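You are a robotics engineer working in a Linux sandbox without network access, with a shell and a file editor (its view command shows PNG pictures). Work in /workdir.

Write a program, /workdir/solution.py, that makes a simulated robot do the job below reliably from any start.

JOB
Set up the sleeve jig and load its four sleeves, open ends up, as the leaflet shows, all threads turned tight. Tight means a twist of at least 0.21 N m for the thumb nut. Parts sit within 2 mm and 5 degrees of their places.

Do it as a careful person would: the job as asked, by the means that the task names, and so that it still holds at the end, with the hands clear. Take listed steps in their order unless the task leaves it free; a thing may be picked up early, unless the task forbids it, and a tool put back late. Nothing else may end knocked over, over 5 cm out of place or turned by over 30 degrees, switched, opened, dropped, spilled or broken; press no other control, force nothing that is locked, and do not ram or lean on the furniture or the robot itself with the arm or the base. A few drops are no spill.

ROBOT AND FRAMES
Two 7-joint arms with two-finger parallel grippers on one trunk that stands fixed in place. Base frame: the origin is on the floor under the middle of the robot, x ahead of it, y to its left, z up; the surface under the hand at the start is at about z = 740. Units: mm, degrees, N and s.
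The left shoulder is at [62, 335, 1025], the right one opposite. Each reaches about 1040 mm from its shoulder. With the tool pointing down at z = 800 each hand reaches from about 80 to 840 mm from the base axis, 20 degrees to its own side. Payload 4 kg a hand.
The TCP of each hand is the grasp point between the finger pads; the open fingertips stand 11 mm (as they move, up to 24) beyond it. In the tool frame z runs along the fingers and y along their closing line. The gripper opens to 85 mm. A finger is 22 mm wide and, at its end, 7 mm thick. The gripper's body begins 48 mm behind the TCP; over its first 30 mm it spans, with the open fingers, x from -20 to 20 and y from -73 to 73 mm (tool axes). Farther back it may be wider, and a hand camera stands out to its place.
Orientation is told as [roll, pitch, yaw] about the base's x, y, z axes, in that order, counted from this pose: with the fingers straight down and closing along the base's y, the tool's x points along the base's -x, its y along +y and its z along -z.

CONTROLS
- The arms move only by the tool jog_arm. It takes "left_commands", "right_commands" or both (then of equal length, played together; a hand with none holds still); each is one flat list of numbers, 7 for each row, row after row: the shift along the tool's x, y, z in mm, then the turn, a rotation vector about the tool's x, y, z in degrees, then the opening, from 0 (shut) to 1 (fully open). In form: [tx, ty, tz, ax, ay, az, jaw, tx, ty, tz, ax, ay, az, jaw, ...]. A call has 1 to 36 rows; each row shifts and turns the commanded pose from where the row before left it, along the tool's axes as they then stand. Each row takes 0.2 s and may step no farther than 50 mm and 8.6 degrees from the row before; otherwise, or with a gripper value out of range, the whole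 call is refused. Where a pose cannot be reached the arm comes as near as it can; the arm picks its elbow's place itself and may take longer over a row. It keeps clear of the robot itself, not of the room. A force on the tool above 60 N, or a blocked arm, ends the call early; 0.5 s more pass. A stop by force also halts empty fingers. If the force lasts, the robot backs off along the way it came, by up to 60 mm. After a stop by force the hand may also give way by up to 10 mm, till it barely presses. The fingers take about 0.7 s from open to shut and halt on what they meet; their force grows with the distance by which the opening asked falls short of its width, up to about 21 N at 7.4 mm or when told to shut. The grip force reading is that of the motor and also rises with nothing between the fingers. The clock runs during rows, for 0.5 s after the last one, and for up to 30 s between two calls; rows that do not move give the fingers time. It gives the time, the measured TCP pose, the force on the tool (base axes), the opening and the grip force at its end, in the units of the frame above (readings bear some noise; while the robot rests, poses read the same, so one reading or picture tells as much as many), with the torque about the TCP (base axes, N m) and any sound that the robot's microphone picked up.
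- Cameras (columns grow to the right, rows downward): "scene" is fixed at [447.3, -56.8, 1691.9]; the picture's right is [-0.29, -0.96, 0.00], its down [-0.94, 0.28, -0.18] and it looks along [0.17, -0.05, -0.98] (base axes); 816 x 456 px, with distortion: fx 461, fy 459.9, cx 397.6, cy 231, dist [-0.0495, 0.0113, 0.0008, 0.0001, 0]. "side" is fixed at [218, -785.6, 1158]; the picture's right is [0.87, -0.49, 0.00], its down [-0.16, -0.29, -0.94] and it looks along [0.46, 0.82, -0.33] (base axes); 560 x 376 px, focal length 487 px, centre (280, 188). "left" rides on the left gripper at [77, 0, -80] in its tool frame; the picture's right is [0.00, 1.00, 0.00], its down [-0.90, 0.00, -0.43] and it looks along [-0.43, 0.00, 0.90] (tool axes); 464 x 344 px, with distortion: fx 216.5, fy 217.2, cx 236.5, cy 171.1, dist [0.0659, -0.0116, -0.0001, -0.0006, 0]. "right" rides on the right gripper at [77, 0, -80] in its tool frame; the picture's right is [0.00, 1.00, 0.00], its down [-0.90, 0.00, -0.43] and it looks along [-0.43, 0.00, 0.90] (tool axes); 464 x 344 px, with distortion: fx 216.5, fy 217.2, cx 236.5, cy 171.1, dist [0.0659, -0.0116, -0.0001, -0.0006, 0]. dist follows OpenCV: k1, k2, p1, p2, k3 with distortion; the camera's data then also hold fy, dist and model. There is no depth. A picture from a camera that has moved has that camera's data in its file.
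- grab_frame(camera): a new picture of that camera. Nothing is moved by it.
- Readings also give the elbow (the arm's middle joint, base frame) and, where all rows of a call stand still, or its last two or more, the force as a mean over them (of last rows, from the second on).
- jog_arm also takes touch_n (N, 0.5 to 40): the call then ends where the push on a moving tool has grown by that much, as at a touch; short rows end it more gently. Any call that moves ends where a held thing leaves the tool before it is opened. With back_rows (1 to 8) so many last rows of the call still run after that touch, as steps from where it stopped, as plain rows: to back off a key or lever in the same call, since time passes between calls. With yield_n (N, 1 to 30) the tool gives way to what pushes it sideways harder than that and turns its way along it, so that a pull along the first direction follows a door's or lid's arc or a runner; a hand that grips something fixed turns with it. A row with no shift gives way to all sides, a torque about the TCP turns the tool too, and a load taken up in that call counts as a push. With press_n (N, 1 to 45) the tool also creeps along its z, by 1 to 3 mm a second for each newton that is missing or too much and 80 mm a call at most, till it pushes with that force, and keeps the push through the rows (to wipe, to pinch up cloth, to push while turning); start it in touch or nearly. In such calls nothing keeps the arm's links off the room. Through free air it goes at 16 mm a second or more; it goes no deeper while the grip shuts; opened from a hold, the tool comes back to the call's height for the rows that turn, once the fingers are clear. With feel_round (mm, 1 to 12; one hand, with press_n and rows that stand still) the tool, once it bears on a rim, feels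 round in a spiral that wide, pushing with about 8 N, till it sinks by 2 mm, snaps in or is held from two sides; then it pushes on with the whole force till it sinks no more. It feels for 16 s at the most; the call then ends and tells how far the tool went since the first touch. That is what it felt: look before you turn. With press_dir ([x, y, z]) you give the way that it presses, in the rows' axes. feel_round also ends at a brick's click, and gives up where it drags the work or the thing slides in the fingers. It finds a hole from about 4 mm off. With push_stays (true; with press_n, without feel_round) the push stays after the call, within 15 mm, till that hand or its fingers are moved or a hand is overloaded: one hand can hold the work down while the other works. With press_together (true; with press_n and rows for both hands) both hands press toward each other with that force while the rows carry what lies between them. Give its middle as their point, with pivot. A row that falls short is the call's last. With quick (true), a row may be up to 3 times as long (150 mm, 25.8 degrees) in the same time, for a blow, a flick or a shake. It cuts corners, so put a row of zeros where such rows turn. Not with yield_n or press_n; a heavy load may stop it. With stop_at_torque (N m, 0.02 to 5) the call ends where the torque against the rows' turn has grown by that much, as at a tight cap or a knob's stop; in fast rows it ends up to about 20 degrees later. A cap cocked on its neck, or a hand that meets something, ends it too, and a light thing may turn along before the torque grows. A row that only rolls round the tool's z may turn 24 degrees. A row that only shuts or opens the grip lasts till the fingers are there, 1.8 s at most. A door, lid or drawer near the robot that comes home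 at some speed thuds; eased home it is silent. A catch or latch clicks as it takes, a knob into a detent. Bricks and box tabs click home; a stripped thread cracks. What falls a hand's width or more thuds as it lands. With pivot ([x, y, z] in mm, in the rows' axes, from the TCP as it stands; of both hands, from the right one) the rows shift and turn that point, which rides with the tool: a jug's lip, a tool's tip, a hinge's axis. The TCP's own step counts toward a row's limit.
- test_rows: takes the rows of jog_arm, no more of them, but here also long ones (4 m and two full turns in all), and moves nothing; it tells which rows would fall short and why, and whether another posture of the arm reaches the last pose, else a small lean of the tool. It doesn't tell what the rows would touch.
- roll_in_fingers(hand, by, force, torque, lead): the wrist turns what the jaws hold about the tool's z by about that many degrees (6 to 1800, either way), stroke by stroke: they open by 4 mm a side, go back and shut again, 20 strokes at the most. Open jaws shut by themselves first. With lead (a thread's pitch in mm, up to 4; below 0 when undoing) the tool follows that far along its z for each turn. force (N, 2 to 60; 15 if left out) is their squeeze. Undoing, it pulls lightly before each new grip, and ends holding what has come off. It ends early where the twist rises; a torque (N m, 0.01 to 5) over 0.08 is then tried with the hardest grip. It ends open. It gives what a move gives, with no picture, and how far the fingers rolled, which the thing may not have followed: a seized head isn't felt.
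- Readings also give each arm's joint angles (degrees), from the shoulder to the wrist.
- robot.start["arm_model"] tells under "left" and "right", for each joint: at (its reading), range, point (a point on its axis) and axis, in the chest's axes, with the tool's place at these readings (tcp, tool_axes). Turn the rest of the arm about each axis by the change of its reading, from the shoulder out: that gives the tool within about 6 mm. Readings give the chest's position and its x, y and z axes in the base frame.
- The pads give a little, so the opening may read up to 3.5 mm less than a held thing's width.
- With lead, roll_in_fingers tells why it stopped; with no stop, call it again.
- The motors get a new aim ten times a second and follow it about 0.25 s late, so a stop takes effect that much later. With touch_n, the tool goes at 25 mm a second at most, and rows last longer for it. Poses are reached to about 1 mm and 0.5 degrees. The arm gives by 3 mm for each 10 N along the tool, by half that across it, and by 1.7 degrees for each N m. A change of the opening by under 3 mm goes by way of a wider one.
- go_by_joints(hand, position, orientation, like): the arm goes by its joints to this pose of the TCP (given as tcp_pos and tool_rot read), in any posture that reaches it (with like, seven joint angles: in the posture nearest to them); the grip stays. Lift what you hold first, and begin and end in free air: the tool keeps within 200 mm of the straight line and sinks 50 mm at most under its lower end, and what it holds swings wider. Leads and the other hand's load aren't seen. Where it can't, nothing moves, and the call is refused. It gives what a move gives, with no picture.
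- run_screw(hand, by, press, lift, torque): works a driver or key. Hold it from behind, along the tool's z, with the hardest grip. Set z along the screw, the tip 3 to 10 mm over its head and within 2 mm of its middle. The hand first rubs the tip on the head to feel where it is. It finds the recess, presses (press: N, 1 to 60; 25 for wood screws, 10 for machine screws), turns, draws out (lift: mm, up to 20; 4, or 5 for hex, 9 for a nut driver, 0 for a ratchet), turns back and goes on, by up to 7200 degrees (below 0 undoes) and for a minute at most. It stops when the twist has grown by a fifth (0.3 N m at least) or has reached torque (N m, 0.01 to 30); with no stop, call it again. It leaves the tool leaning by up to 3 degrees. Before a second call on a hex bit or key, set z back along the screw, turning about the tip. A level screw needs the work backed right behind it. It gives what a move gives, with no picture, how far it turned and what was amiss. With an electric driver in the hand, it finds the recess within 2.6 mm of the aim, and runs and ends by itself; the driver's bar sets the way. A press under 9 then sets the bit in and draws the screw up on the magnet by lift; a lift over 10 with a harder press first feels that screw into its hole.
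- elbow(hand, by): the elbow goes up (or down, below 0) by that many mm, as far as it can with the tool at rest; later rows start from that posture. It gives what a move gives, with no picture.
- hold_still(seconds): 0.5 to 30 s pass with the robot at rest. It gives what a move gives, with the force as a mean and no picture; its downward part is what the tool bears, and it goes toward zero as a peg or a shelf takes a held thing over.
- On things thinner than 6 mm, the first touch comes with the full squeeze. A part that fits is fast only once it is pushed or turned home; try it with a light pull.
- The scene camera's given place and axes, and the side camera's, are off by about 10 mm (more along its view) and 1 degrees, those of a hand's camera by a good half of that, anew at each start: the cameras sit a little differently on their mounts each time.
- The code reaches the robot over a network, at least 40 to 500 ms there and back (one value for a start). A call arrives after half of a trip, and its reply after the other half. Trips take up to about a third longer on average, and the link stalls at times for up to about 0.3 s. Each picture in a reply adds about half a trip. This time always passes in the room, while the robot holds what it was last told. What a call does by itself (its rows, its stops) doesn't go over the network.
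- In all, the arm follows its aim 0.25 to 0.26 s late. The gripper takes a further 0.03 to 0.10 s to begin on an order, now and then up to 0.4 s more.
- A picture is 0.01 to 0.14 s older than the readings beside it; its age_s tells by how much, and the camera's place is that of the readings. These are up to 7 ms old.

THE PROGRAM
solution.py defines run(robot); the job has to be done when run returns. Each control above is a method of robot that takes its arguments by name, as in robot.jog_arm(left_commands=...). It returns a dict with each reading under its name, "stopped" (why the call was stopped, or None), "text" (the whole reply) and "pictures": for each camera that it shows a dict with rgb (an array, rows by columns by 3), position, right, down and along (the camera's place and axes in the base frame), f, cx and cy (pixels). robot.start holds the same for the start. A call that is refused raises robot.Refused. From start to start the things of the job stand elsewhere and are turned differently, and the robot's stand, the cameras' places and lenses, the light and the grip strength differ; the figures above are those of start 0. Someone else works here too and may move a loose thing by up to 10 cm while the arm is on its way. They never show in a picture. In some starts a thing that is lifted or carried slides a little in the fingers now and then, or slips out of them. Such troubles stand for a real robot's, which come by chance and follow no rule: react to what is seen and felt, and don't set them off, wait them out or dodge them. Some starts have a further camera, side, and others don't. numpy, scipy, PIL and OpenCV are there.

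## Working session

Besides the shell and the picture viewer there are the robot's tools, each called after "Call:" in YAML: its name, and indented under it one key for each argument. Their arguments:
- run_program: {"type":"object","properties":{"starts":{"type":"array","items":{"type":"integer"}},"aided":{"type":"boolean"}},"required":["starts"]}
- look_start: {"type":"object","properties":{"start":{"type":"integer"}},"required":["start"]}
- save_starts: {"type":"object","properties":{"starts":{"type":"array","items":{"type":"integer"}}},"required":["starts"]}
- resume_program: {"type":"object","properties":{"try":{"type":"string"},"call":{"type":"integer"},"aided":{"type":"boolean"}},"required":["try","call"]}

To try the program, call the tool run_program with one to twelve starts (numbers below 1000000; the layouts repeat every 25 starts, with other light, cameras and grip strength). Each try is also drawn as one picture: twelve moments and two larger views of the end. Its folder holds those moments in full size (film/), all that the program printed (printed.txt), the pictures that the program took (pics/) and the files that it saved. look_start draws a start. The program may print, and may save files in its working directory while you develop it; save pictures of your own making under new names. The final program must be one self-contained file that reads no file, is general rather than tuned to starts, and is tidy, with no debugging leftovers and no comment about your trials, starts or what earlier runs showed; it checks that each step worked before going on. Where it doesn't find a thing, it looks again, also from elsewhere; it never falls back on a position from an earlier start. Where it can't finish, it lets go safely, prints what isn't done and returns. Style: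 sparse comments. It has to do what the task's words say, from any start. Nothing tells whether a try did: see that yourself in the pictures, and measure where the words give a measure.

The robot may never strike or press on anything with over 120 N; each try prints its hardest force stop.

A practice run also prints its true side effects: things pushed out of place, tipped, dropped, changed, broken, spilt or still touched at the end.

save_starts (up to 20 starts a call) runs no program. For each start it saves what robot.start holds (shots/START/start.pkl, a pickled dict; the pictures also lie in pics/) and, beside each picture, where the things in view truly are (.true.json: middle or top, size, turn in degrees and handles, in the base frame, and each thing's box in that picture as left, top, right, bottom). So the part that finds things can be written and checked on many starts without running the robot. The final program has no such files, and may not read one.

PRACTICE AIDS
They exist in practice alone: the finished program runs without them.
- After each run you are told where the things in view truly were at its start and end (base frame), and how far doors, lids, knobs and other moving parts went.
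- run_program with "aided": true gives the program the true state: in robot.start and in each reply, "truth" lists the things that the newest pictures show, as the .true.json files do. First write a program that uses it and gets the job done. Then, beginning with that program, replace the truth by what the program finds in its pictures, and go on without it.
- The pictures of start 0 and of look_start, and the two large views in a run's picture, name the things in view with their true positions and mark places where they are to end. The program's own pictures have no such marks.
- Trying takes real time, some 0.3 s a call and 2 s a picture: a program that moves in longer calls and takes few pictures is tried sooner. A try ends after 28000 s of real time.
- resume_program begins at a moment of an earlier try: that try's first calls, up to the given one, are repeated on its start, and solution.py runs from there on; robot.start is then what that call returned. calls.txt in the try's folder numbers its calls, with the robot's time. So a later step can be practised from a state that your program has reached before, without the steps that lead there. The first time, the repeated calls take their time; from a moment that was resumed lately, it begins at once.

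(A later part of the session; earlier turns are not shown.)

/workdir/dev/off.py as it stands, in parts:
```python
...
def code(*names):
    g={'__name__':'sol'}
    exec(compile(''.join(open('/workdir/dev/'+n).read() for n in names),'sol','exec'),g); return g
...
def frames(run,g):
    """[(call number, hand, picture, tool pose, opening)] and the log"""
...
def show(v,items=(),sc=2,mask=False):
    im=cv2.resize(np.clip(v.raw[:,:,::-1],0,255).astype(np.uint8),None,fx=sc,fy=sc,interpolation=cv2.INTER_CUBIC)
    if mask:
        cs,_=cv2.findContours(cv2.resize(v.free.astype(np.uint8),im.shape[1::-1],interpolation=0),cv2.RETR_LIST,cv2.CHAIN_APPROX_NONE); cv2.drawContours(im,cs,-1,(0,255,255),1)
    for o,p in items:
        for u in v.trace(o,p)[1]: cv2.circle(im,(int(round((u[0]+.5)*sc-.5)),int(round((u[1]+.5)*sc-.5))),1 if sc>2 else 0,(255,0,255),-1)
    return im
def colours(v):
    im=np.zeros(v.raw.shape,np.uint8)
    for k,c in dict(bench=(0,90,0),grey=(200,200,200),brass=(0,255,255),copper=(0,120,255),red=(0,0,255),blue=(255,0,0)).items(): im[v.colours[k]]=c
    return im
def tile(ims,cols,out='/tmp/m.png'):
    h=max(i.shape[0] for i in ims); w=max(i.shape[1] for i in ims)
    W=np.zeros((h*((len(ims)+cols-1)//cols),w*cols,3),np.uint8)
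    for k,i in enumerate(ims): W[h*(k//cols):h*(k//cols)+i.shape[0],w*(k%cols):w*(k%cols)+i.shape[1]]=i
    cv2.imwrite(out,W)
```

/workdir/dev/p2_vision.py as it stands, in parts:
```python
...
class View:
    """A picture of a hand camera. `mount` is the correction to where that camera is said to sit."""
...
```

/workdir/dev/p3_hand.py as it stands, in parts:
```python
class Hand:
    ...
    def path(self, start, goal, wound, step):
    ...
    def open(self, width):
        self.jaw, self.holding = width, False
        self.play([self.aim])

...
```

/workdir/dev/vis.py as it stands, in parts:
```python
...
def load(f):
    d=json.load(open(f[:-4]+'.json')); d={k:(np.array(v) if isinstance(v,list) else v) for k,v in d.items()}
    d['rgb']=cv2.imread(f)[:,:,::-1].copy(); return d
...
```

View /workdir/start0/pics/000_scene.png

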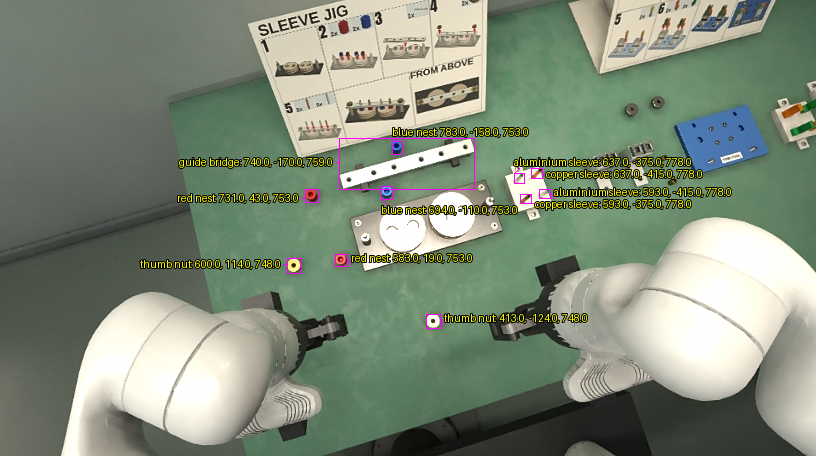

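View /workdir/start0/pics/000_side.png

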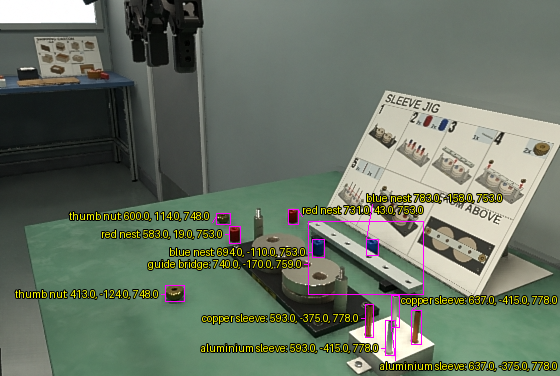

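```bash
cd /workdir; cat shots/3/pics/000_scene.true.json | head -c 1500; echo; ls shots/3/pics; cat runs/006_start0/printed.txt | cut -c1-260 | head -120
```

```text
{"time_s": 0.0, "things": [{"name": "blue nest", "centre": [661.0, 79.0, 753.0], "size": [22.0, 22.0, 26.0], "yaw": -100.0, "tilt": 0, "foot_top_z": [740.0, 766.0], "box": [496, 282, 510, 294]}, {"name": "aluminium sleeve", "centre": [643.0, -415.0, 778.0], "size": [8.0, 8.0, 65.0], "yaw": 90.0, "tilt": 0, "foot_top_z": [746.0, 811.0], "box": [232, 232, 243, 239]}, {"name": "red nest", "centre": [841.0, 2.0, 753.0], "size": [22.0, 22.0, 26.0], "yaw": 49.0, "tilt": 0, "foot_top_z": [740.0, 766.0], "box": [441, 372, 455, 387]}, {"name": "copper sleeve", "centre": [643.0, -375.0, 778.0], "size": [8.0, 8.0, 65.0], "yaw": 90.0, "tilt": 0, "foot_top_z": [746.0, 811.0], "box": [254, 235, 265, 242]}, {"name": "blue nest", "centre": [721.0, 40.0, 753.0], "size": [22.0, 22.0, 26.0], "yaw": 33.0, "tilt": 0, "foot_top_z": [740.0, 766.0], "box": [470, 311, 485, 323]}, {"name": "aluminium sleeve", "centre": [687.0, -375.0, 778.0], "size": [8.0, 8.0, 65.0], "yaw": 90.0, "tilt": 0, "foot_top_z": [746.0, 811.0], "box": [249, 260, 260, 266]}, {"name": "red nest", "centre": [668.0, 31.0, 753.0], "size": [22.0, 22.0, 26.0], "yaw": -135.0, "tilt": 0, "foot_top_z": [740.0, 766.0], "box": [470, 282, 484, 294]}, {"name": "copper sleeve", "centre": [687.0, -415.0, 778.0], "size": [8.0, 8.0, 65.0], "yaw": 90.0, "tilt": 0, "foot_top_z": [746.0, 811.0], "box": [227, 256, 239, 262]}, {"name": "guide bridge", "centre": [789.0, -154.0, 759.0], "size": [288.0, 30.0, 10.0], "yaw": -92.0, "tilt": 0, "foot_top
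000_left.json
000_left.png
000_left.true.json
000_right.json
000_right.png
000_right.true.json
000_scene.json
000_scene.png
000_scene.true.json
000_side.json
000_side.png
000_side.true.json
4.4 l go cmd [ 350.  400. 1050.] at [ 350.8  399.5 1049.7] [-0.1, 0.0, 0.0] F [-0.3 -0.4  0.4] T [0.02, 0.03, 0.0] o 85.3 0.0 {}
7.8 r go cmd [ 500. -100.  900.] at [ 500.5 -100.5  900. ] [-0.1, 0.3, -90.1] F [ 1.1 -0.3  0.2] T [-0.04, -0.02, -0.01] o 85.2 0.0 {}
11.2 r go cmd [ 694. -110.  880.] at [ 694.7 -110.8  879.2] [0.2, 0.1, 0.3] F [ 0.2  0.5 -0.3] T [-0.05, 0.02, 0.01] o 42.4 0.2 {}
13.2 r go cmd [ 694.  -110.   778.5] at [ 693.3 -108.2  778.9] [0.2, 0.0, 0.1] F [ 0.   0.4 -0.3] T [0.0, -0.02, 0.01] o 42.4 0.0 {}
14.6 r grip cmd [ 694.  -110.   778.5] at [ 693.5 -108.1  778.8] [0.2, 0.0, 0.1] F [-0.  -0.1  0.3] T [-0.02, 0.02, -0.01] o 21.3 20.7 {}
     truth [('blue nest', [694.0, -108.0, 753.0], 0)]
16.6 r go cmd [ 694. -110.  880.] at [ 695.9 -110.3  879.5] [0.2, 0.0, 0.2] F [-0.4 -0.3 -0.1] T [0.02, 0.0, 0.02] o 0.0 12.8 {'heard': 'thud'}
17.6 r go cmd [605.3 -96.  880. ] at [ 695.7 -110.4  878.5] [0.2, 0.1, 0.2] F [-0.4  0.3  0.4] T [-0.01, 0.0, 0.0] o 0.0 17.0 {'stopped': 'stopped in row 1 (right hand): the held thing left the tool; the commanded pose is now the measured one', 'stopped in row
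19.6 r go cmd [605.3 -96.  828. ] at [604.9 -95.8 827.7] [0.2, 0.0, 0.1] F [ 0.2 -0.1  0.8] T [0.0, 0.0, 0.01] o 0.0 17.6 {}
     truth []
22.6 r ins{'touch_n': 8} cmd [605.3 -96.  805. ] at [605.  -95.9 808.3] [0.2, -0.1, 0.1] F [-0.1 -0.5  3.7] T [-0.05, 0.02, 0.01] o 0.0 16.8 {}
23.8 r still cmd [605.3 -96.  805. ] at [605.  -95.9 808.3] [0.2, -0.1, 0.1] F [-0.4 -1.   4.7] T [0.0, 0.01, -0.02] o 0.0 16.6 {}
25.8 r still{'press_n': 12} cmd [605.3 -96.  805. ] at [605.  -95.9 808.2] [0.2, -0.2, 0.1] F [-2.4 -2.3 11.1] T [-0.04, 0.09, -0.05] o 0.0 16.5 {}
27.0 r still cmd [605.3 -96.  805. ] at [605.  -95.9 808.2] [0.2, -0.2, 0.1] F [-2.2 -2.5 11.3] T [-0.07, 0.06, -0.01] o 0.0 16.6 {}
     truth []
29.2 r grip cmd [605.  -95.9 808.2] at [605.  -95.9 808.3] [0.1, -0.2, 0.0] F [0.1 0.3 0.7] T [0.03, 0.0, 0.01] o 34.2 0.0 {}
30.6 r go cmd [605.3 -96.  880. ] at [605.9 -95.6 873.2] [0.4, 0.1, 0.1] F [ 0.3 -0.5  0. ] T [0.0, 0.0, 0.02] o 34.2 0.0 {}
     truth []
34.4 r go cmd [583.  19. 880.] at [582.3  19.3 872.7] [-0.3, 0.0, -90.0] F [ 0.3  0.2 -1.1] T [-0.01, -0.01, -0.02] o 42.8 0.0 {}
36.4 r go cmd [583.   19.  778.5] at [581.7  19.4 771.9] [-0.3, 0.0, -89.9] F [0.4 0.4 0.1] T [-0.03, 0.06, 0.02] o 42.8 0.0 {}
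37.8 r grip cmd [583.   19.  778.5] at [581.6  19.4 771.7] [-0.3, 0.0, -89.9] F [-0.2  0.1  0.1] T [0.03, 0.0, 0.02] o 22.2 20.8 {}
     truth [('red nest', [581.0, 19.0, 753.0], 0)]
39.9 r go cmd [583.  19. 880.] at [582.8  18.8 873.3] [-0.3, 0.0, -89.9] F [ 0.3 -0.1  1. ] T [-0.02, 0.03, 0.03] o 22.2 20.7 {}
41.9 r go cmd [ 606.3 -140.   880. ] at [ 607.  -140.2  871.8] [-0.3, 0.0, -89.9] F [-0.1  0.2 -0.1] T [0.0, -0.02, -0.02] o 22.2 20.9 {}
43.5 r go cmd [ 606.3 -140.   828. ] at [ 605.8 -141.   820. ] [-0.3, 0.0, -89.9] F [ 0.4  0.1 -0.9] T [0.01, -0.02, 0.0] o 22.2 21.0 {}
     truth [('red nest', [606.0, -142.0, 801.0], 0)]
45.8 r ins{'touch_n': 8} cmd [ 606.3 -140.   805. ] at [ 605.6 -139.2  814.6] [-0.3, 0.0, -89.9] F [-0.2  0.5  0.1] T [-0.05, 0.02, 0.0] o 22.2 20.8 {'stopped': "stopped in row 5 (right hand): the force on the tool changed by as much as was asked; the commande
47.0 r still cmd [ 605.6 -139.2  814.6] at [ 605.7 -139.4  814.6] [-0.4, 0.2, -89.9] F [-0.9  1.4 -0. ] T [0.08, 0.01, -0.01] o 22.2 20.8 {}
49.0 r still{'press_n': 12} cmd [ 605.6 -139.2  814.6] at [ 605.3 -139.5  809. ] [-0.1, 0.1, -90.0] F [-4.3  0.9  9.1] T [-0.05, 0.0, -0.08] o 22.2 20.3 {}
50.2 r still cmd [ 605.6 -139.2  814.6] at [ 605.3 -139.5  809. ] [-0.1, 0.1, -90.0] F [-6.6  0.6 13.5] T [-0.03, 0.03, -0.07] o 22.2 21.4 {}
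     truth [('red nest', [605.0, -140.0, 790.0], 0)]
52.2 r grip cmd [ 605.3 -139.5  809. ] at [ 605.1 -139.6  809. ] [-0.1, 0.1, -90.0] F [-0.4  0.2  0.2] T [-0.01, -0.02, 0.0] o 34.1 0.0 {}
53.6 r go cmd [ 605.3 -140.   880. ] at [ 605.4 -140.1  872.4] [-0.2, 0.0, -90.0] F [ 0.5 -0.2 -0.1] T [-0.01, -0.01, 0.0] o 34.1 0.0 {}
     truth []
56.4 r go cmd [731.  43. 880.] at [698.9  -2.7 870.5] [-0.1, 0.1, -89.9] F [-1.3 -0.3  0.4] T [0.04, 0.0, -0.01] o 42.7 0.0 {'right hand out of reach, approached as far as the arm can': 'row 5 (row 5: joint 4 at its end (1 is at the shoulder); short by 21.0 mm
58.4 r go cmd [731.   43.  778.5] at [700.   -5.4 770.3] [-0.2, 0.0, -90.0] F [ 0.7 -0.6 -0.8] T [0.05, 0.0, 0.01] o 42.7 0.1 {}
59.7 r grip cmd [731.   43.  778.5] at [699.9  -5.1 770.3] [-0.2, 0.0, -90.0] F [-0.  -0.1 -0.1] T [0.01, 0.0, 0.02] o 0.0 13.9 {}
     truth [('blue nest', [687.0, -66.0, 753.0], 0), ('red nest', [731.0, 43.0, 753.0], 0)]
62.0 r go cmd [731.  43. 880.] at [699.7  -4.6 872.2] [-0.1, 0.1, -90.0] F [0.1 0.3 0.2] T [-0.02, 0.0, -0.03] o 0.0 14.6 {}
65.6 r go cmd [ 607.3 -244.   880. ] at [ 573.7 -292.2  873.3] [-0.1, 0.0, -89.9] F [ 0.7 -0.7 -0.2] T [-0.02, 0.03, -0.01] o 0.0 13.8 {}
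67.2 r go cmd [ 607.3 -244.   828. ] at [ 574.  -292.2  818.7] [-0.1, 0.0, -89.9] F [-0.5 -0.2  0.6] T [-0.02, -0.02, -0.02] o 0.0 14.4 {}
     truth []
70.0 r ins{'touch_n': 8} cmd [ 607.3 -244.   805. ] at [ 575.4 -292.1  804.9] [0.0, 0.0, -89.9] F [ 0.2 -0.3  1.2] T [0.0, 0.0, -0.02] o 0.0 14.3 {'stopped': "stopped in row 8 (right hand): the force on the tool changed by as much as was asked; the commanded p
71.2 r still cmd [ 575.4 -292.1  804.9] at [ 575.5 -292.1  804.9] [0.0, 0.0, -89.9] F [-0.6  0.2  0.9] T [0.0, -0.04, 0.0] o 0.0 14.3 {}
73.2 r still{'press_n': 12} cmd [ 575.4 -292.1  804.9] at [ 575.9 -292.1  804.4] [0.9, -0.2, -90.1] F [-4.  -0.5 10.4] T [-0.06, -0.37, -0.08] o 0.0 14.4 {}
74.4 r still cmd [ 575.4 -292.1  804.9] at [ 575.9 -292.1  804.4] [0.9, -0.2, -90.1] F [-4.1 -0.8 11.8] T [-0.07, -0.41, -0.11] o 0.0 14.1 {}
     truth []
81.5 r grip cmd [ 575.9 -292.1  804.4] at [ 567.5 -291.6  807.6] [1.2, -0.4, -90.3] F [-16.3   0.    9.6] T [-0.04, -0.38, -0.12] o 30.1 0.0 {}
83.0 r go cmd [ 605.3 -244.   880. ] at [ 606.6 -243.5  872.9] [-0.1, -0.2, -90.0] F [-0.4  0.5 -0.8] T [-0.01, -0.01, 0.01] o 34.0 0.0 {}
     truth []
86.6 r go cmd [ 783. -158.  880.] at [ 756.6 -169.8  871.2] [0.2, 0.8, -12.4] F [ 0.4  0.  -0.5] T [-0.02, 0.0, -0.02] o 42.8 0.0 {'right hand out of reach, approached as far as the arm can': 'row 11 (row 11: joint 4 at its end (1 is at the shoulder); short by
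89.1 r go cmd [ 783.  -158.   778.5] at [ 760.  -170.1  785.8] [0.2, -0.1, -12.7] F [-1.4  0.1 18. ] T [-0.05, 0.18, 0.03] o 44.0 3.9 {}
94.8 r grip cmd [ 783.  -158.   778.5] at [ 760.3 -172.1  787.8] [0.3, -0.2, -12.7] F [-1.9 -2.3 20.5] T [-0.07, 0.18, 0.03] o 0.1 10.8 {}
     truth [('blue nest', [786.0, -162.0, 753.0], 0), ('guide bridge', [745.0, -170.0, 759.0], 0)]
96.6 r go cmd [ 783. -158.  880.] at [ 750.2 -172.   792.6] [-0.5, 1.9, -12.6] F [-1.7 -0.4 -4.3] T [0.02, -0.12, 0.0] o 0.1 17.0 {'stopped': 'stopped in row 3 (right hand): the held thing left the tool; the commanded pose is now the measured one', 'stopped in
99.7 r go cmd [ 608.3 -200.   880. ] at [ 611.6 -200.8  893. ] [1.7, 0.1, -90.1] F [ 1.7  0.2 -0.1] T [0.0, 0.0, 0.03] o 0.1 16.6 {}
101.3 r go cmd [ 608.3 -200.   828. ] at [ 612.1 -199.6  841.7] [1.7, 0.0, -90.0] F [-0.3 -1.1 -0.4] T [0.01, 0.0, -0.01] o 0.1 16.8 {}
     truth []
104.3 r ins{'touch_n': 8} cmd [ 608.3 -200.   805. ] at [ 613.6 -199.1  818.6] [1.7, 0.1, -90.0] F [-0.7  0.5 -0.3] T [0.01, -0.04, 0.0] o 0.1 17.3 {}
105.5 r still cmd [ 608.3 -200.   805. ] at [ 613.7 -199.1  818.9] [1.7, 0.1, -90.0] F [-0.   0.   0.1] T [0.01, 0.01, 0.02] o 0.1 16.8 {}
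107.5 r still{'press_n': 12} cmd [ 608.3 -200.   805. ] at [ 614.1 -198.4  808.7] [1.8, 0.2, -90.0] F [-2.9 -1.3  7.8] T [0.05, 0.11, -0.01] o 0.1 16.8 {}
108.7 r still cmd [ 608.3 -200.   805. ] at [ 614.1 -198.4  808.7] [1.8, 0.2, -90.0] F [-4.2 -2.  12.2] T [0.04, 0.12, 0.02] o 0.1 16.9 {}
     truth [('red nest', [605.0, -139.0, 786.0], 0)]
111.0 r grip cmd [ 614.1 -198.4  808.7] at [ 614.3 -198.3  808.5] [1.6, 0.1, -90.0] F [ 0.2 -0.   0.7] T [-0.04, -0.01, 0.04] o 34.0 0.0 {}
112.4 r go cmd [ 605.3 -200.   880. ] at [ 606.6 -199.7  873.8] [1.7, 0.1, -90.0] F [1.5 0.2 1.1] T [-0.01, 0.02, 0.07] o 34.0 0.0 {}
     truth []
114.8 r go cmd [ 740. -170.  880.] at [ 739.8 -170.6  874.1] [-0.1, 0.3, -90.1] F [0.6 0.  0.2] T [0.04, 0.05, -0.02] o 50.8 0.1 {}
116.8 r go cmd [ 740. -170.  775.] at [ 744.7 -168.7  779.2] [1.3, 0.5, -90.1] F [-0.2  0.8 12.6] T [0.09, -0.42, -0.01] o 52.9 1.9 {}
118.3 r grip cmd [ 740. -170.  775.] at [ 740.1 -168.9  768.7] [-0.2, 0.1, -90.2] F [-0.5  0.   4. ] T [-0.05, -0.05, -0.05] o 29.8 20.7 {}
     truth [('blue nest', [782.0, -162.0, 751.0], 90), ('guide bridge', [740.0, -169.0, 759.0], 0)]
121.1 r go cmd [ 740. -170.  890.] at [ 738.5 -170.3  882.6] [-0.2, 0.1, -90.2] F [ 0.2 -0.1 -1.6] T [-0.02, 0.01, 0.02] o 29.8 20.3 {}
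     truth [('guide bridge', [739.0, -170.0, 873.0], 0)]
123.6 r go cmd [ 605.3 -170.   890. ] at [ 603.6 -170.3  881.5] [-0.3, 0.1, -90.2] F [ 0.5 -0.5 -1.9] T [0.03, 0.0, 0.02] o 29.8 19.7 {}
125.0 r go cmd [ 605.3 -170.   853. ] at [ 605.7 -171.3  845.8] [-0.2, 0.1, -90.2] F [ 0.1 -0.1 -1.6] T [0.03, -0.01, -0.01] o 29.8 20.2 {}
     truth [('red nest', [605.0, -139.0, 786.0], 0), ('guide bridge', [606.0, -171.0, 836.0], 0)]
128.5 r ins{'touch_n': 8} cmd [ 605.3 -170.   825. ] at [ 605.7 -169.9  823.5] [-0.2, 0.1, -90.1] F [-1.8  0.3  0.5] T [0.09, 0.0, 0.04] o 29.8 20.3 {'stopped': "stopped in row 11 (right hand): the force on the tool changed by as much as was asked; the command
129.7 r still cmd [ 605.7 -169.9  823.5] at [ 605.7 -169.9  823.5] [-0.2, 0.1, -90.1] F [-0.5  0.   0.1] T [0.03, 0.0, 0.06] o 29.8 20.4 {}
131.7 r still{'press_n': 12} cmd [ 605.7 -169.9  823.5] at [ 605.7 -169.9  823.5] [-0.1, 0.1, -90.1] F [-3.6 -1.3  9.6] T [0.02, 0.12, 0.06] o 29.8 20.6 {}
132.9 r still cmd [ 605.7 -169.9  823.5] at [ 605.7 -169.9  823.5] [-0.1, 0.1, -90.1] F [-4.3 -1.5 11.4] T [0.02, 0.09, 0.06] o 29.8 20.8 {}
     truth [('red nest', [605.0, -139.0, 786.0], 0), ('guide bridge', [606.0, -170.0, 814.0], 0)]
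135.5 r grip cmd [ 605.7 -169.9  823.5] at [ 605.7 -169.8  823.5] [-0.2, 0.1, -90.1] F [-0.2 -0.   0.1] T [-0.03, -0.01, 0.02] o 46.1 0.1 {}
136.9 r go cmd [ 605.3 -170.   900. ] at [ 606.5 -171.7  892.6] [-0.1, 0.2, -90.1] F [ 0.2  0.  -0.1] T [-0.01, -0.01, -0.01] o 46.1 0.1 {}
     truth []
139.3 r go cmd [ 413.4 -124.6  900. ] at [ 411.  -126.   892.6] [-0.1, 0.1, -90.1] F [ 0.7 -0.2  0.2] T [0.03, -0.02, 0.0] o 51.7 0.0 {}
141.6 r go cmd [ 413.4 -124.6  766. ] at [ 412.  -124.9  760.5] [-0.1, 0.1, -90.2] F [-0.6 -0.9  3.6] T [-0.05, 0.01, -0.04] o 51.7 0.0 {}
143.6 r grip cmd [ 413.4 -124.6  766. ] at [ 411.3 -123.6  763.6] [0.1, 0.1, -89.8] F [-1.6 -0.4  8.9] T [-0.03, 0.08, 0.05] o 27.1 20.6 {}
     truth [('thumb nut', [411.0, -124.0, 748.0], 0)]
145.7 r go cmd [ 413.4 -124.6  900. ] at [ 411.7 -125.1  893.4] [0.0, 0.1, -89.9] F [ 0.5 -0.2 -0.6] T [-0.01, 0.01, 0.03] o 27.1 20.9 {}
147.9 r go cmd [605.3 -42.  900. ] at [605.  -43.3 891.1] [0.0, 0.0, -89.9] F [0.  0.3 0. ] T [0.0, 0.0, 0.03] o 27.1 21.0 {}
149.5 r go cmd [605.3 -42.  858. ] at [605.  -42.9 850.2] [0.0, 0.1, -89.9] F [ 0.5 -0.6 -0.9] T [0.0, 0.01, 0.0] o 27.1 20.5 {}
     truth [('thumb nut', [605.0, -42.0, 834.0], 1)]
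151.2 r ins{'touch_n': 4} cmd [605.3 -42.  840. ] at [605.1 -42.3 849.2] [0.0, 0.0, -89.9] F [0.1 0.7 0.2] T [-0.05, 0.02, -0.01] o 27.1 21.0 {'stopped': "stopped in row 3 (right hand): the force on the tool changed by as much as was asked; the commanded pose 
152.4 r still cmd [605.1 -42.3 849.2] at [605.1 -42.3 849.3] [0.0, 0.0, -89.9] F [ 0.1 -0.   0.1] T [-0.06, -0.06, -0.01] o 27.1 21.2 {}
     truth [('thumb nut', [605.0, -42.0, 833.0], 0)]
175.1 r roll cmd [605.1 -42.3 849.2] at [604.9 -41.4 847.9] [-0.2, -0.2, 89.9] F [ 0.1  0.1 -0.1] T [0.01, 0.02, 0.01] o 41.6 0.1 {'fingers rolled': 360.0, 'strokes': 3}
     truth [('thumb nut', [605.0, -42.0, 832.0], 0)]
['clock: 175.1', 'fingers rolled: 360.0', 'strokes: 3']
207.1 r roll cmd [604.9 -41.4 847.9] at [604.5 -41.7 846.3] [-0.2, -0.1, 90.0] F [ 0.1 -0.1  0.2] T [-0.07, -0.03, 0.04] o 41.6 0.1 {'fingers rolled': 360.0, 'strokes': 3}
     truth [('thumb nut', [605.0, -42.0, 831.0], 0)]
['clock: 207.1', 'fingers rolled: 360.0', 'strokes: 3']
239.2 r roll cmd [604.5 -41.7 846.3] at [605.  -41.3 845.3] [-0.5, 0.0, 89.6] F [0.2 0.  0. ] T [-0.02, 0.01, -0.01] o 41.6 0.0 {'fingers rolled': 360.0, 'strokes': 3}
     truth [('thumb nut', [605.0, -42.0, 830.0], 0)]
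['clock: 239.2', 'fingers rolled: 360.0', 'strokes: 3']
240.8 r grip cmd [605.  -41.3 845.3] at [605.  -41.3 845.3] [-0.5, 0.1, 89.6] F [-0.2  0.2 -0.1] T [-0.02, 0.01, -0.03] o 47.2 0.2 {}
242.2 r go cmd [605.3 -42.  900. ] at [605.3 -43.8 900.6] [-0.5, 0.0, 89.6] F [-0.4 -0.6 -0.5] T [0.01, 0.01, -0.02] o 47.2 0.0 {}
246.2 r go cmd [605.3 -42.  900. ] at [604.5 -41.9 898.8] [-0.1, -0.2, -3.3] F [ 0.   0.5 -0.1] T [0.01, -0.01, -0.01] o 47.2 0.1 {'right hand out of reach, approached as far as the arm can': 'row 13 (row 13: joint 7 at its end (1 is at the shoulder); short by
     truth [('thumb nut', [605.0, -42.0, 830.0], 0)]
248.4 r go cmd [600. 114. 900.] at [448.1 -36.7 900.4] [0.0, -0.2, -3.3] F [-0.7  0.4  0.7] T [-0.02, 0.02, 0.02] o 51.4 0.1 {}
250.6 r go cmd [600. 114. 766.] at [449.3 -37.3 764.6] [0.0, -0.1, -3.3] F [ 0.4  0.3 -0.6] T [0.0, 0.01, 0.06] o 51.4 0.0 {}
252.2 r grip cmd [600. 114. 766.] at [449.3 -37.3 764.7] [0.0, -0.2, -3.3] F [-0.   0.1 -0.2] T [0.01, -0.04, 0.0] o 0.0 16.4 {}
     truth []
254.4 r go cmd [600. 114. 900.] at [448.3 -36.  898.4] [0.0, -0.2, -3.3] F [-0.2  0.3  0.8] T [0.0, 0.02, -0.03] o 0.0 16.1 {}
256.7 r go cmd [ 605.3 -298.   900. ] at [609.9 -44.3 898.7] [0.0, -0.2, -3.3] F [-0.4 -0.2 -0.4] T [0.0, 0.01, 0.01] o 0.0 16.4 {'right hand out of reach, approached as far as the arm can': 'row 5 (row 5: joint 7 at its end (1 is at the shoulder); short by 24
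258.3 r go cmd [ 605.3 -298.   858. ] at [611.4 -44.8 861.5] [0.1, -0.1, -3.3] F [-2.   0.2  5. ] T [0.0, 0.08, -0.01] o 0.0 16.3 {}
     truth [('thumb nut', [605.0, -42.0, 830.0], 0)]
260.2 r ins{'touch_n': 4} cmd [ 605.3 -298.   840. ] at [611.2 -44.6 861.5] [0.0, -0.1, -3.3] F [ 0.  -0.1  0.8] T [-0.01, 0.0, -0.03] o 0.0 16.0 {'stopped': "stopped in row 3 (right hand): the force on the tool changed by as much as was asked; the commanded p
261.4 r still cmd [611.2 -44.6 861.5] at [611.3 -44.8 861.5] [0.0, -0.2, -3.3] F [-0.1  0.1  0.2] T [-0.04, 0.03, 0.02] o 0.0 15.9 {}
     truth [('thumb nut', [605.0, -42.0, 830.0], 0)]
264.1 r roll cmd [611.2 -44.6 861.5] at [611.3 -44.8 861.5] [0.0, -0.2, -3.3] F [ 0.  -0.1  0.1] T [0.0, -0.01, -0.02] o 0.0 17.0 {'stopped': 'the jaws are shut, and hold nothing', 'fingers rolled': 0.0, 'strokes': 0}
     truth [('thumb nut', [605.0, -42.0, 830.0], 0)]
```

```bash
cd /workdir; python3 - <<'E'
import json,glob
for s in (0,3,8):
    for c in('scene','side'):
        try: t=json.load(open(f'shots/{s}/pics/000_{c}.true.json'))
        except Exception as e: print(e); continue
        print(s,c,[k for k in t],sorted(set(q['name'] for q in t['things'])))
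E
cat shots/3/pics/000_scene.json; ls shots/*/pics/000_side.png | wc -l
```

```text
0 scene ['time_s', 'things'] ['aluminium sleeve', 'blue nest', 'copper sleeve', 'guide bridge', 'red nest', 'thumb nut']
0 side ['time_s', 'things'] ['aluminium sleeve', 'blue nest', 'copper sleeve', 'guide bridge', 'red nest', 'thumb nut']
3 scene ['time_s', 'things'] ['aluminium sleeve', 'blue nest', 'copper sleeve', 'guide bridge', 'red nest', 'thumb nut']
3 side ['time_s', 'things'] ['aluminium sleeve', 'blue nest', 'copper sleeve', 'guide bridge', 'red nest', 'thumb nut']
8 scene ['time_s', 'things'] ['aluminium sleeve', 'blue nest', 'copper sleeve', 'guide bridge', 'red nest', 'thumb nut']
8 side ['time_s', 'things'] ['aluminium sleeve', 'blue nest', 'copper sleeve', 'guide bridge', 'red nest', 'thumb nut']
{"position": [714.3, -119.5, 1746.4], "right": [-0.144, 0.9896, 0.0], "down": [0.9825, 0.1429, -0.1197], "along": [-0.1185, -0.0172, -0.9928], "f": 536.0, "cx": 397.6, "cy": 231.0, "fy": 534.8, "dist": [-0.0495, 0.0113, 0.0008, 0.0001, 0], "model": "radial", "age_s": 0.096}25
```

```bash
cd /workdir; cat > /tmp/leaf.py <<'E'
import json,cv2,numpy as np,sys
sys.path.insert(0,'dev'); import off
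ims=[]
for s in range(25):
    T=[]
    for c in('scene','side','left','right'):
        T+=json.load(open(f'shots/{s}/pics/000_{c}.true.json'))['things']
    S={tuple(q['centre']) for q in T if 'sleeve' in q['name']}
    J=np.mean(list(S),0)-[10,-225,0]
    c='side'
    cam=json.load(open(f'shots/{s}/pics/000_{c}.json')); im=cv2.imread(f'shots/{s}/pics/000_{c}.png')
    u,v=np.meshgrid(np.arange(300,-300,-1.6),np.arange(340,-20,-1.6))
    P=np.stack([J[0]+200+v*0.5,J[1]+u,745+v*0.866],-1)-cam['position']
    q=P@np.array([cam['right'],cam['down'],cam['along']]).T
    x=q[...,0]/q[...,2]*cam['f']+cam['cx']; y=q[...,1]/q[...,2]*cam['f']+cam['cy']
    o=cv2.remap(im,x.astype(np.float32),y.astype(np.float32),cv2.INTER_CUBIC); cv2.putText(o,str(s),(3,15),0,.5,(0,255,255),1); ims.append(o)
off.tile(ims,5)
E
python3 /tmp/leaf.py
```

```text
(no output)
```

View /tmp/m.png

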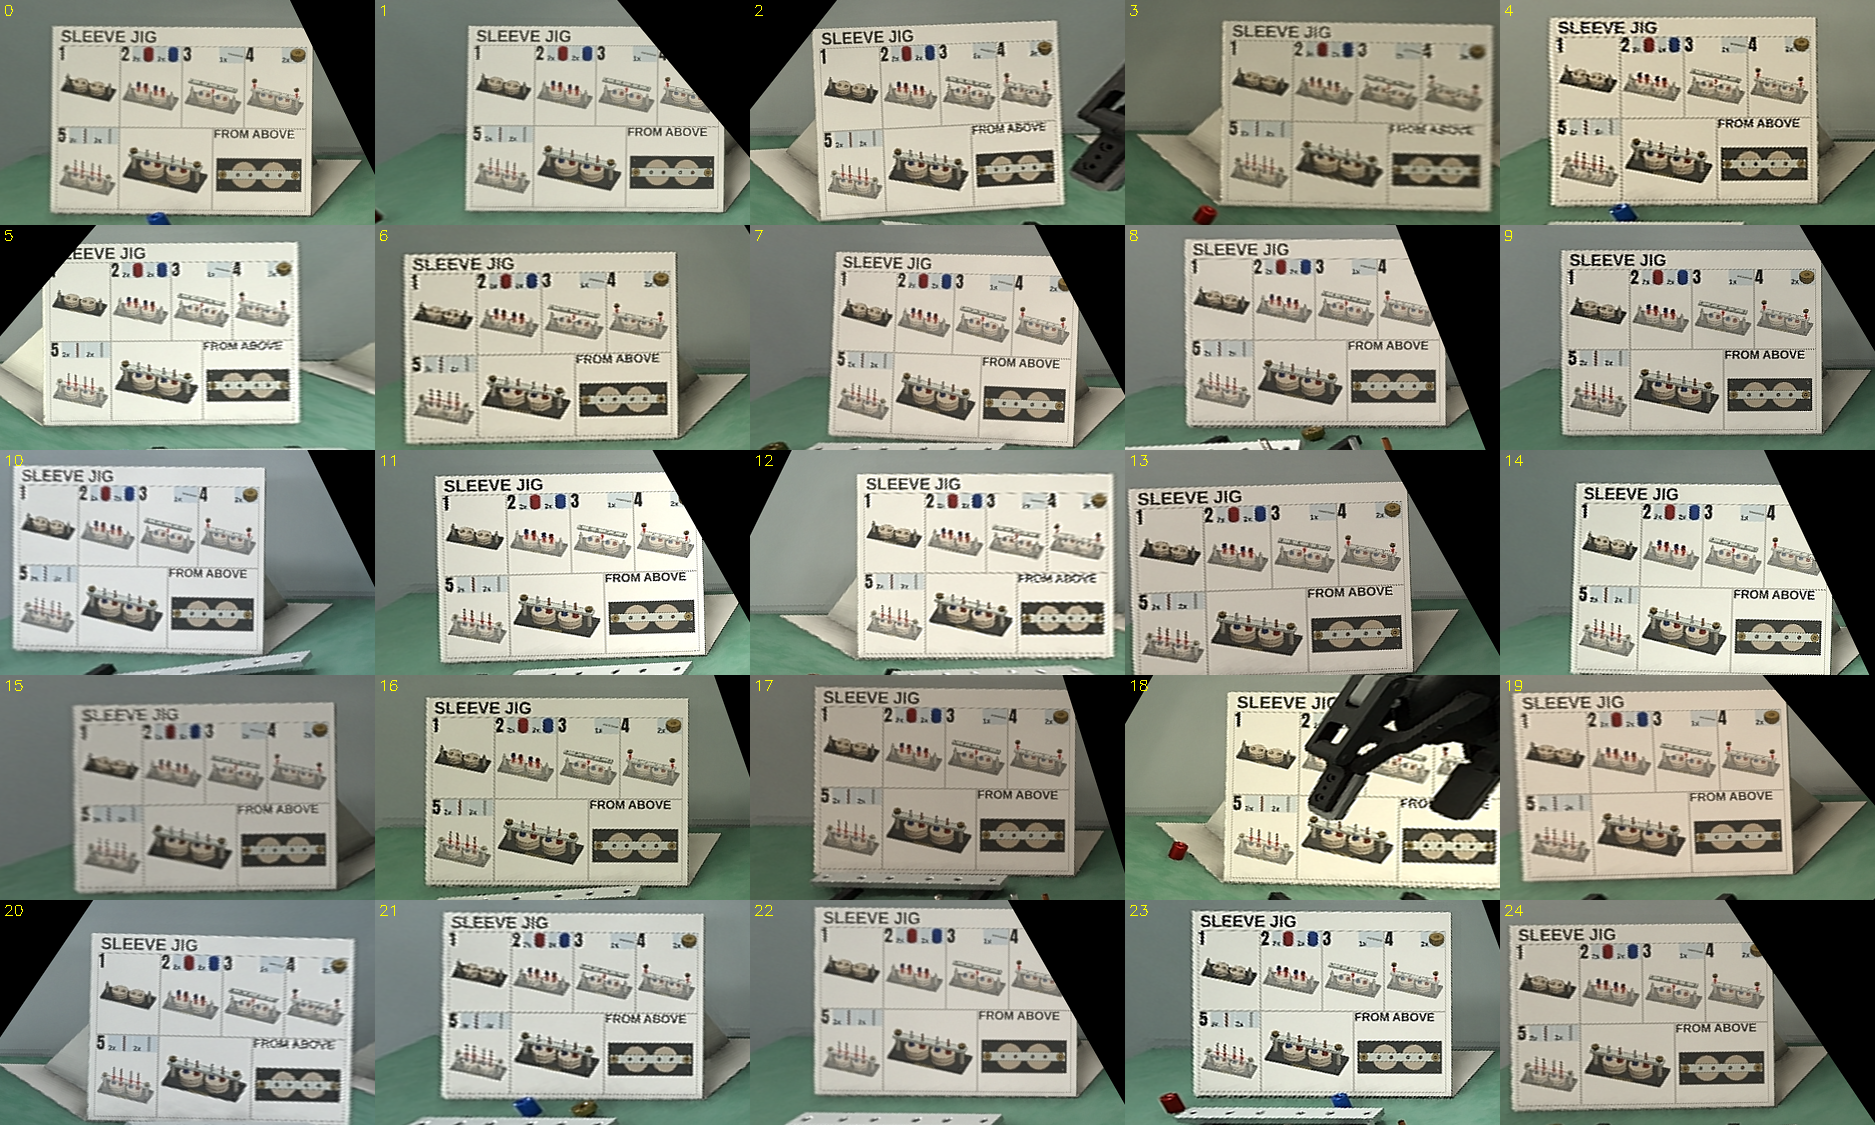

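```bash
cd /workdir; cat > /tmp/t1.py <<'E'
import sys; sys.path.insert(0,'/workdir/dev')
from off import *
g=code('p1_core.py','p2_vision.py','p3_hand.py','p4_world.py'); globals().update({k:v for k,v in g.items() if not k.startswith('__')})
cal=pickle.load(open('/tmp/cal.pkl','rb'))
ims=[]
for run,(mr,ml,jp,jr) in cal.items():
    fr,log=frames(run,g)
    V=[View(p,mr if h=='right' else ml,t,o) for n,h,p,t,o in fr if t.pos[2]>990]
    ims+=[show(v,sc=1) for v in V[1:3]]+[colours(v) for v in V[1:3]]
tile(ims,4)
E
python3 /tmp/t1.py
```

```text
(no output)
```

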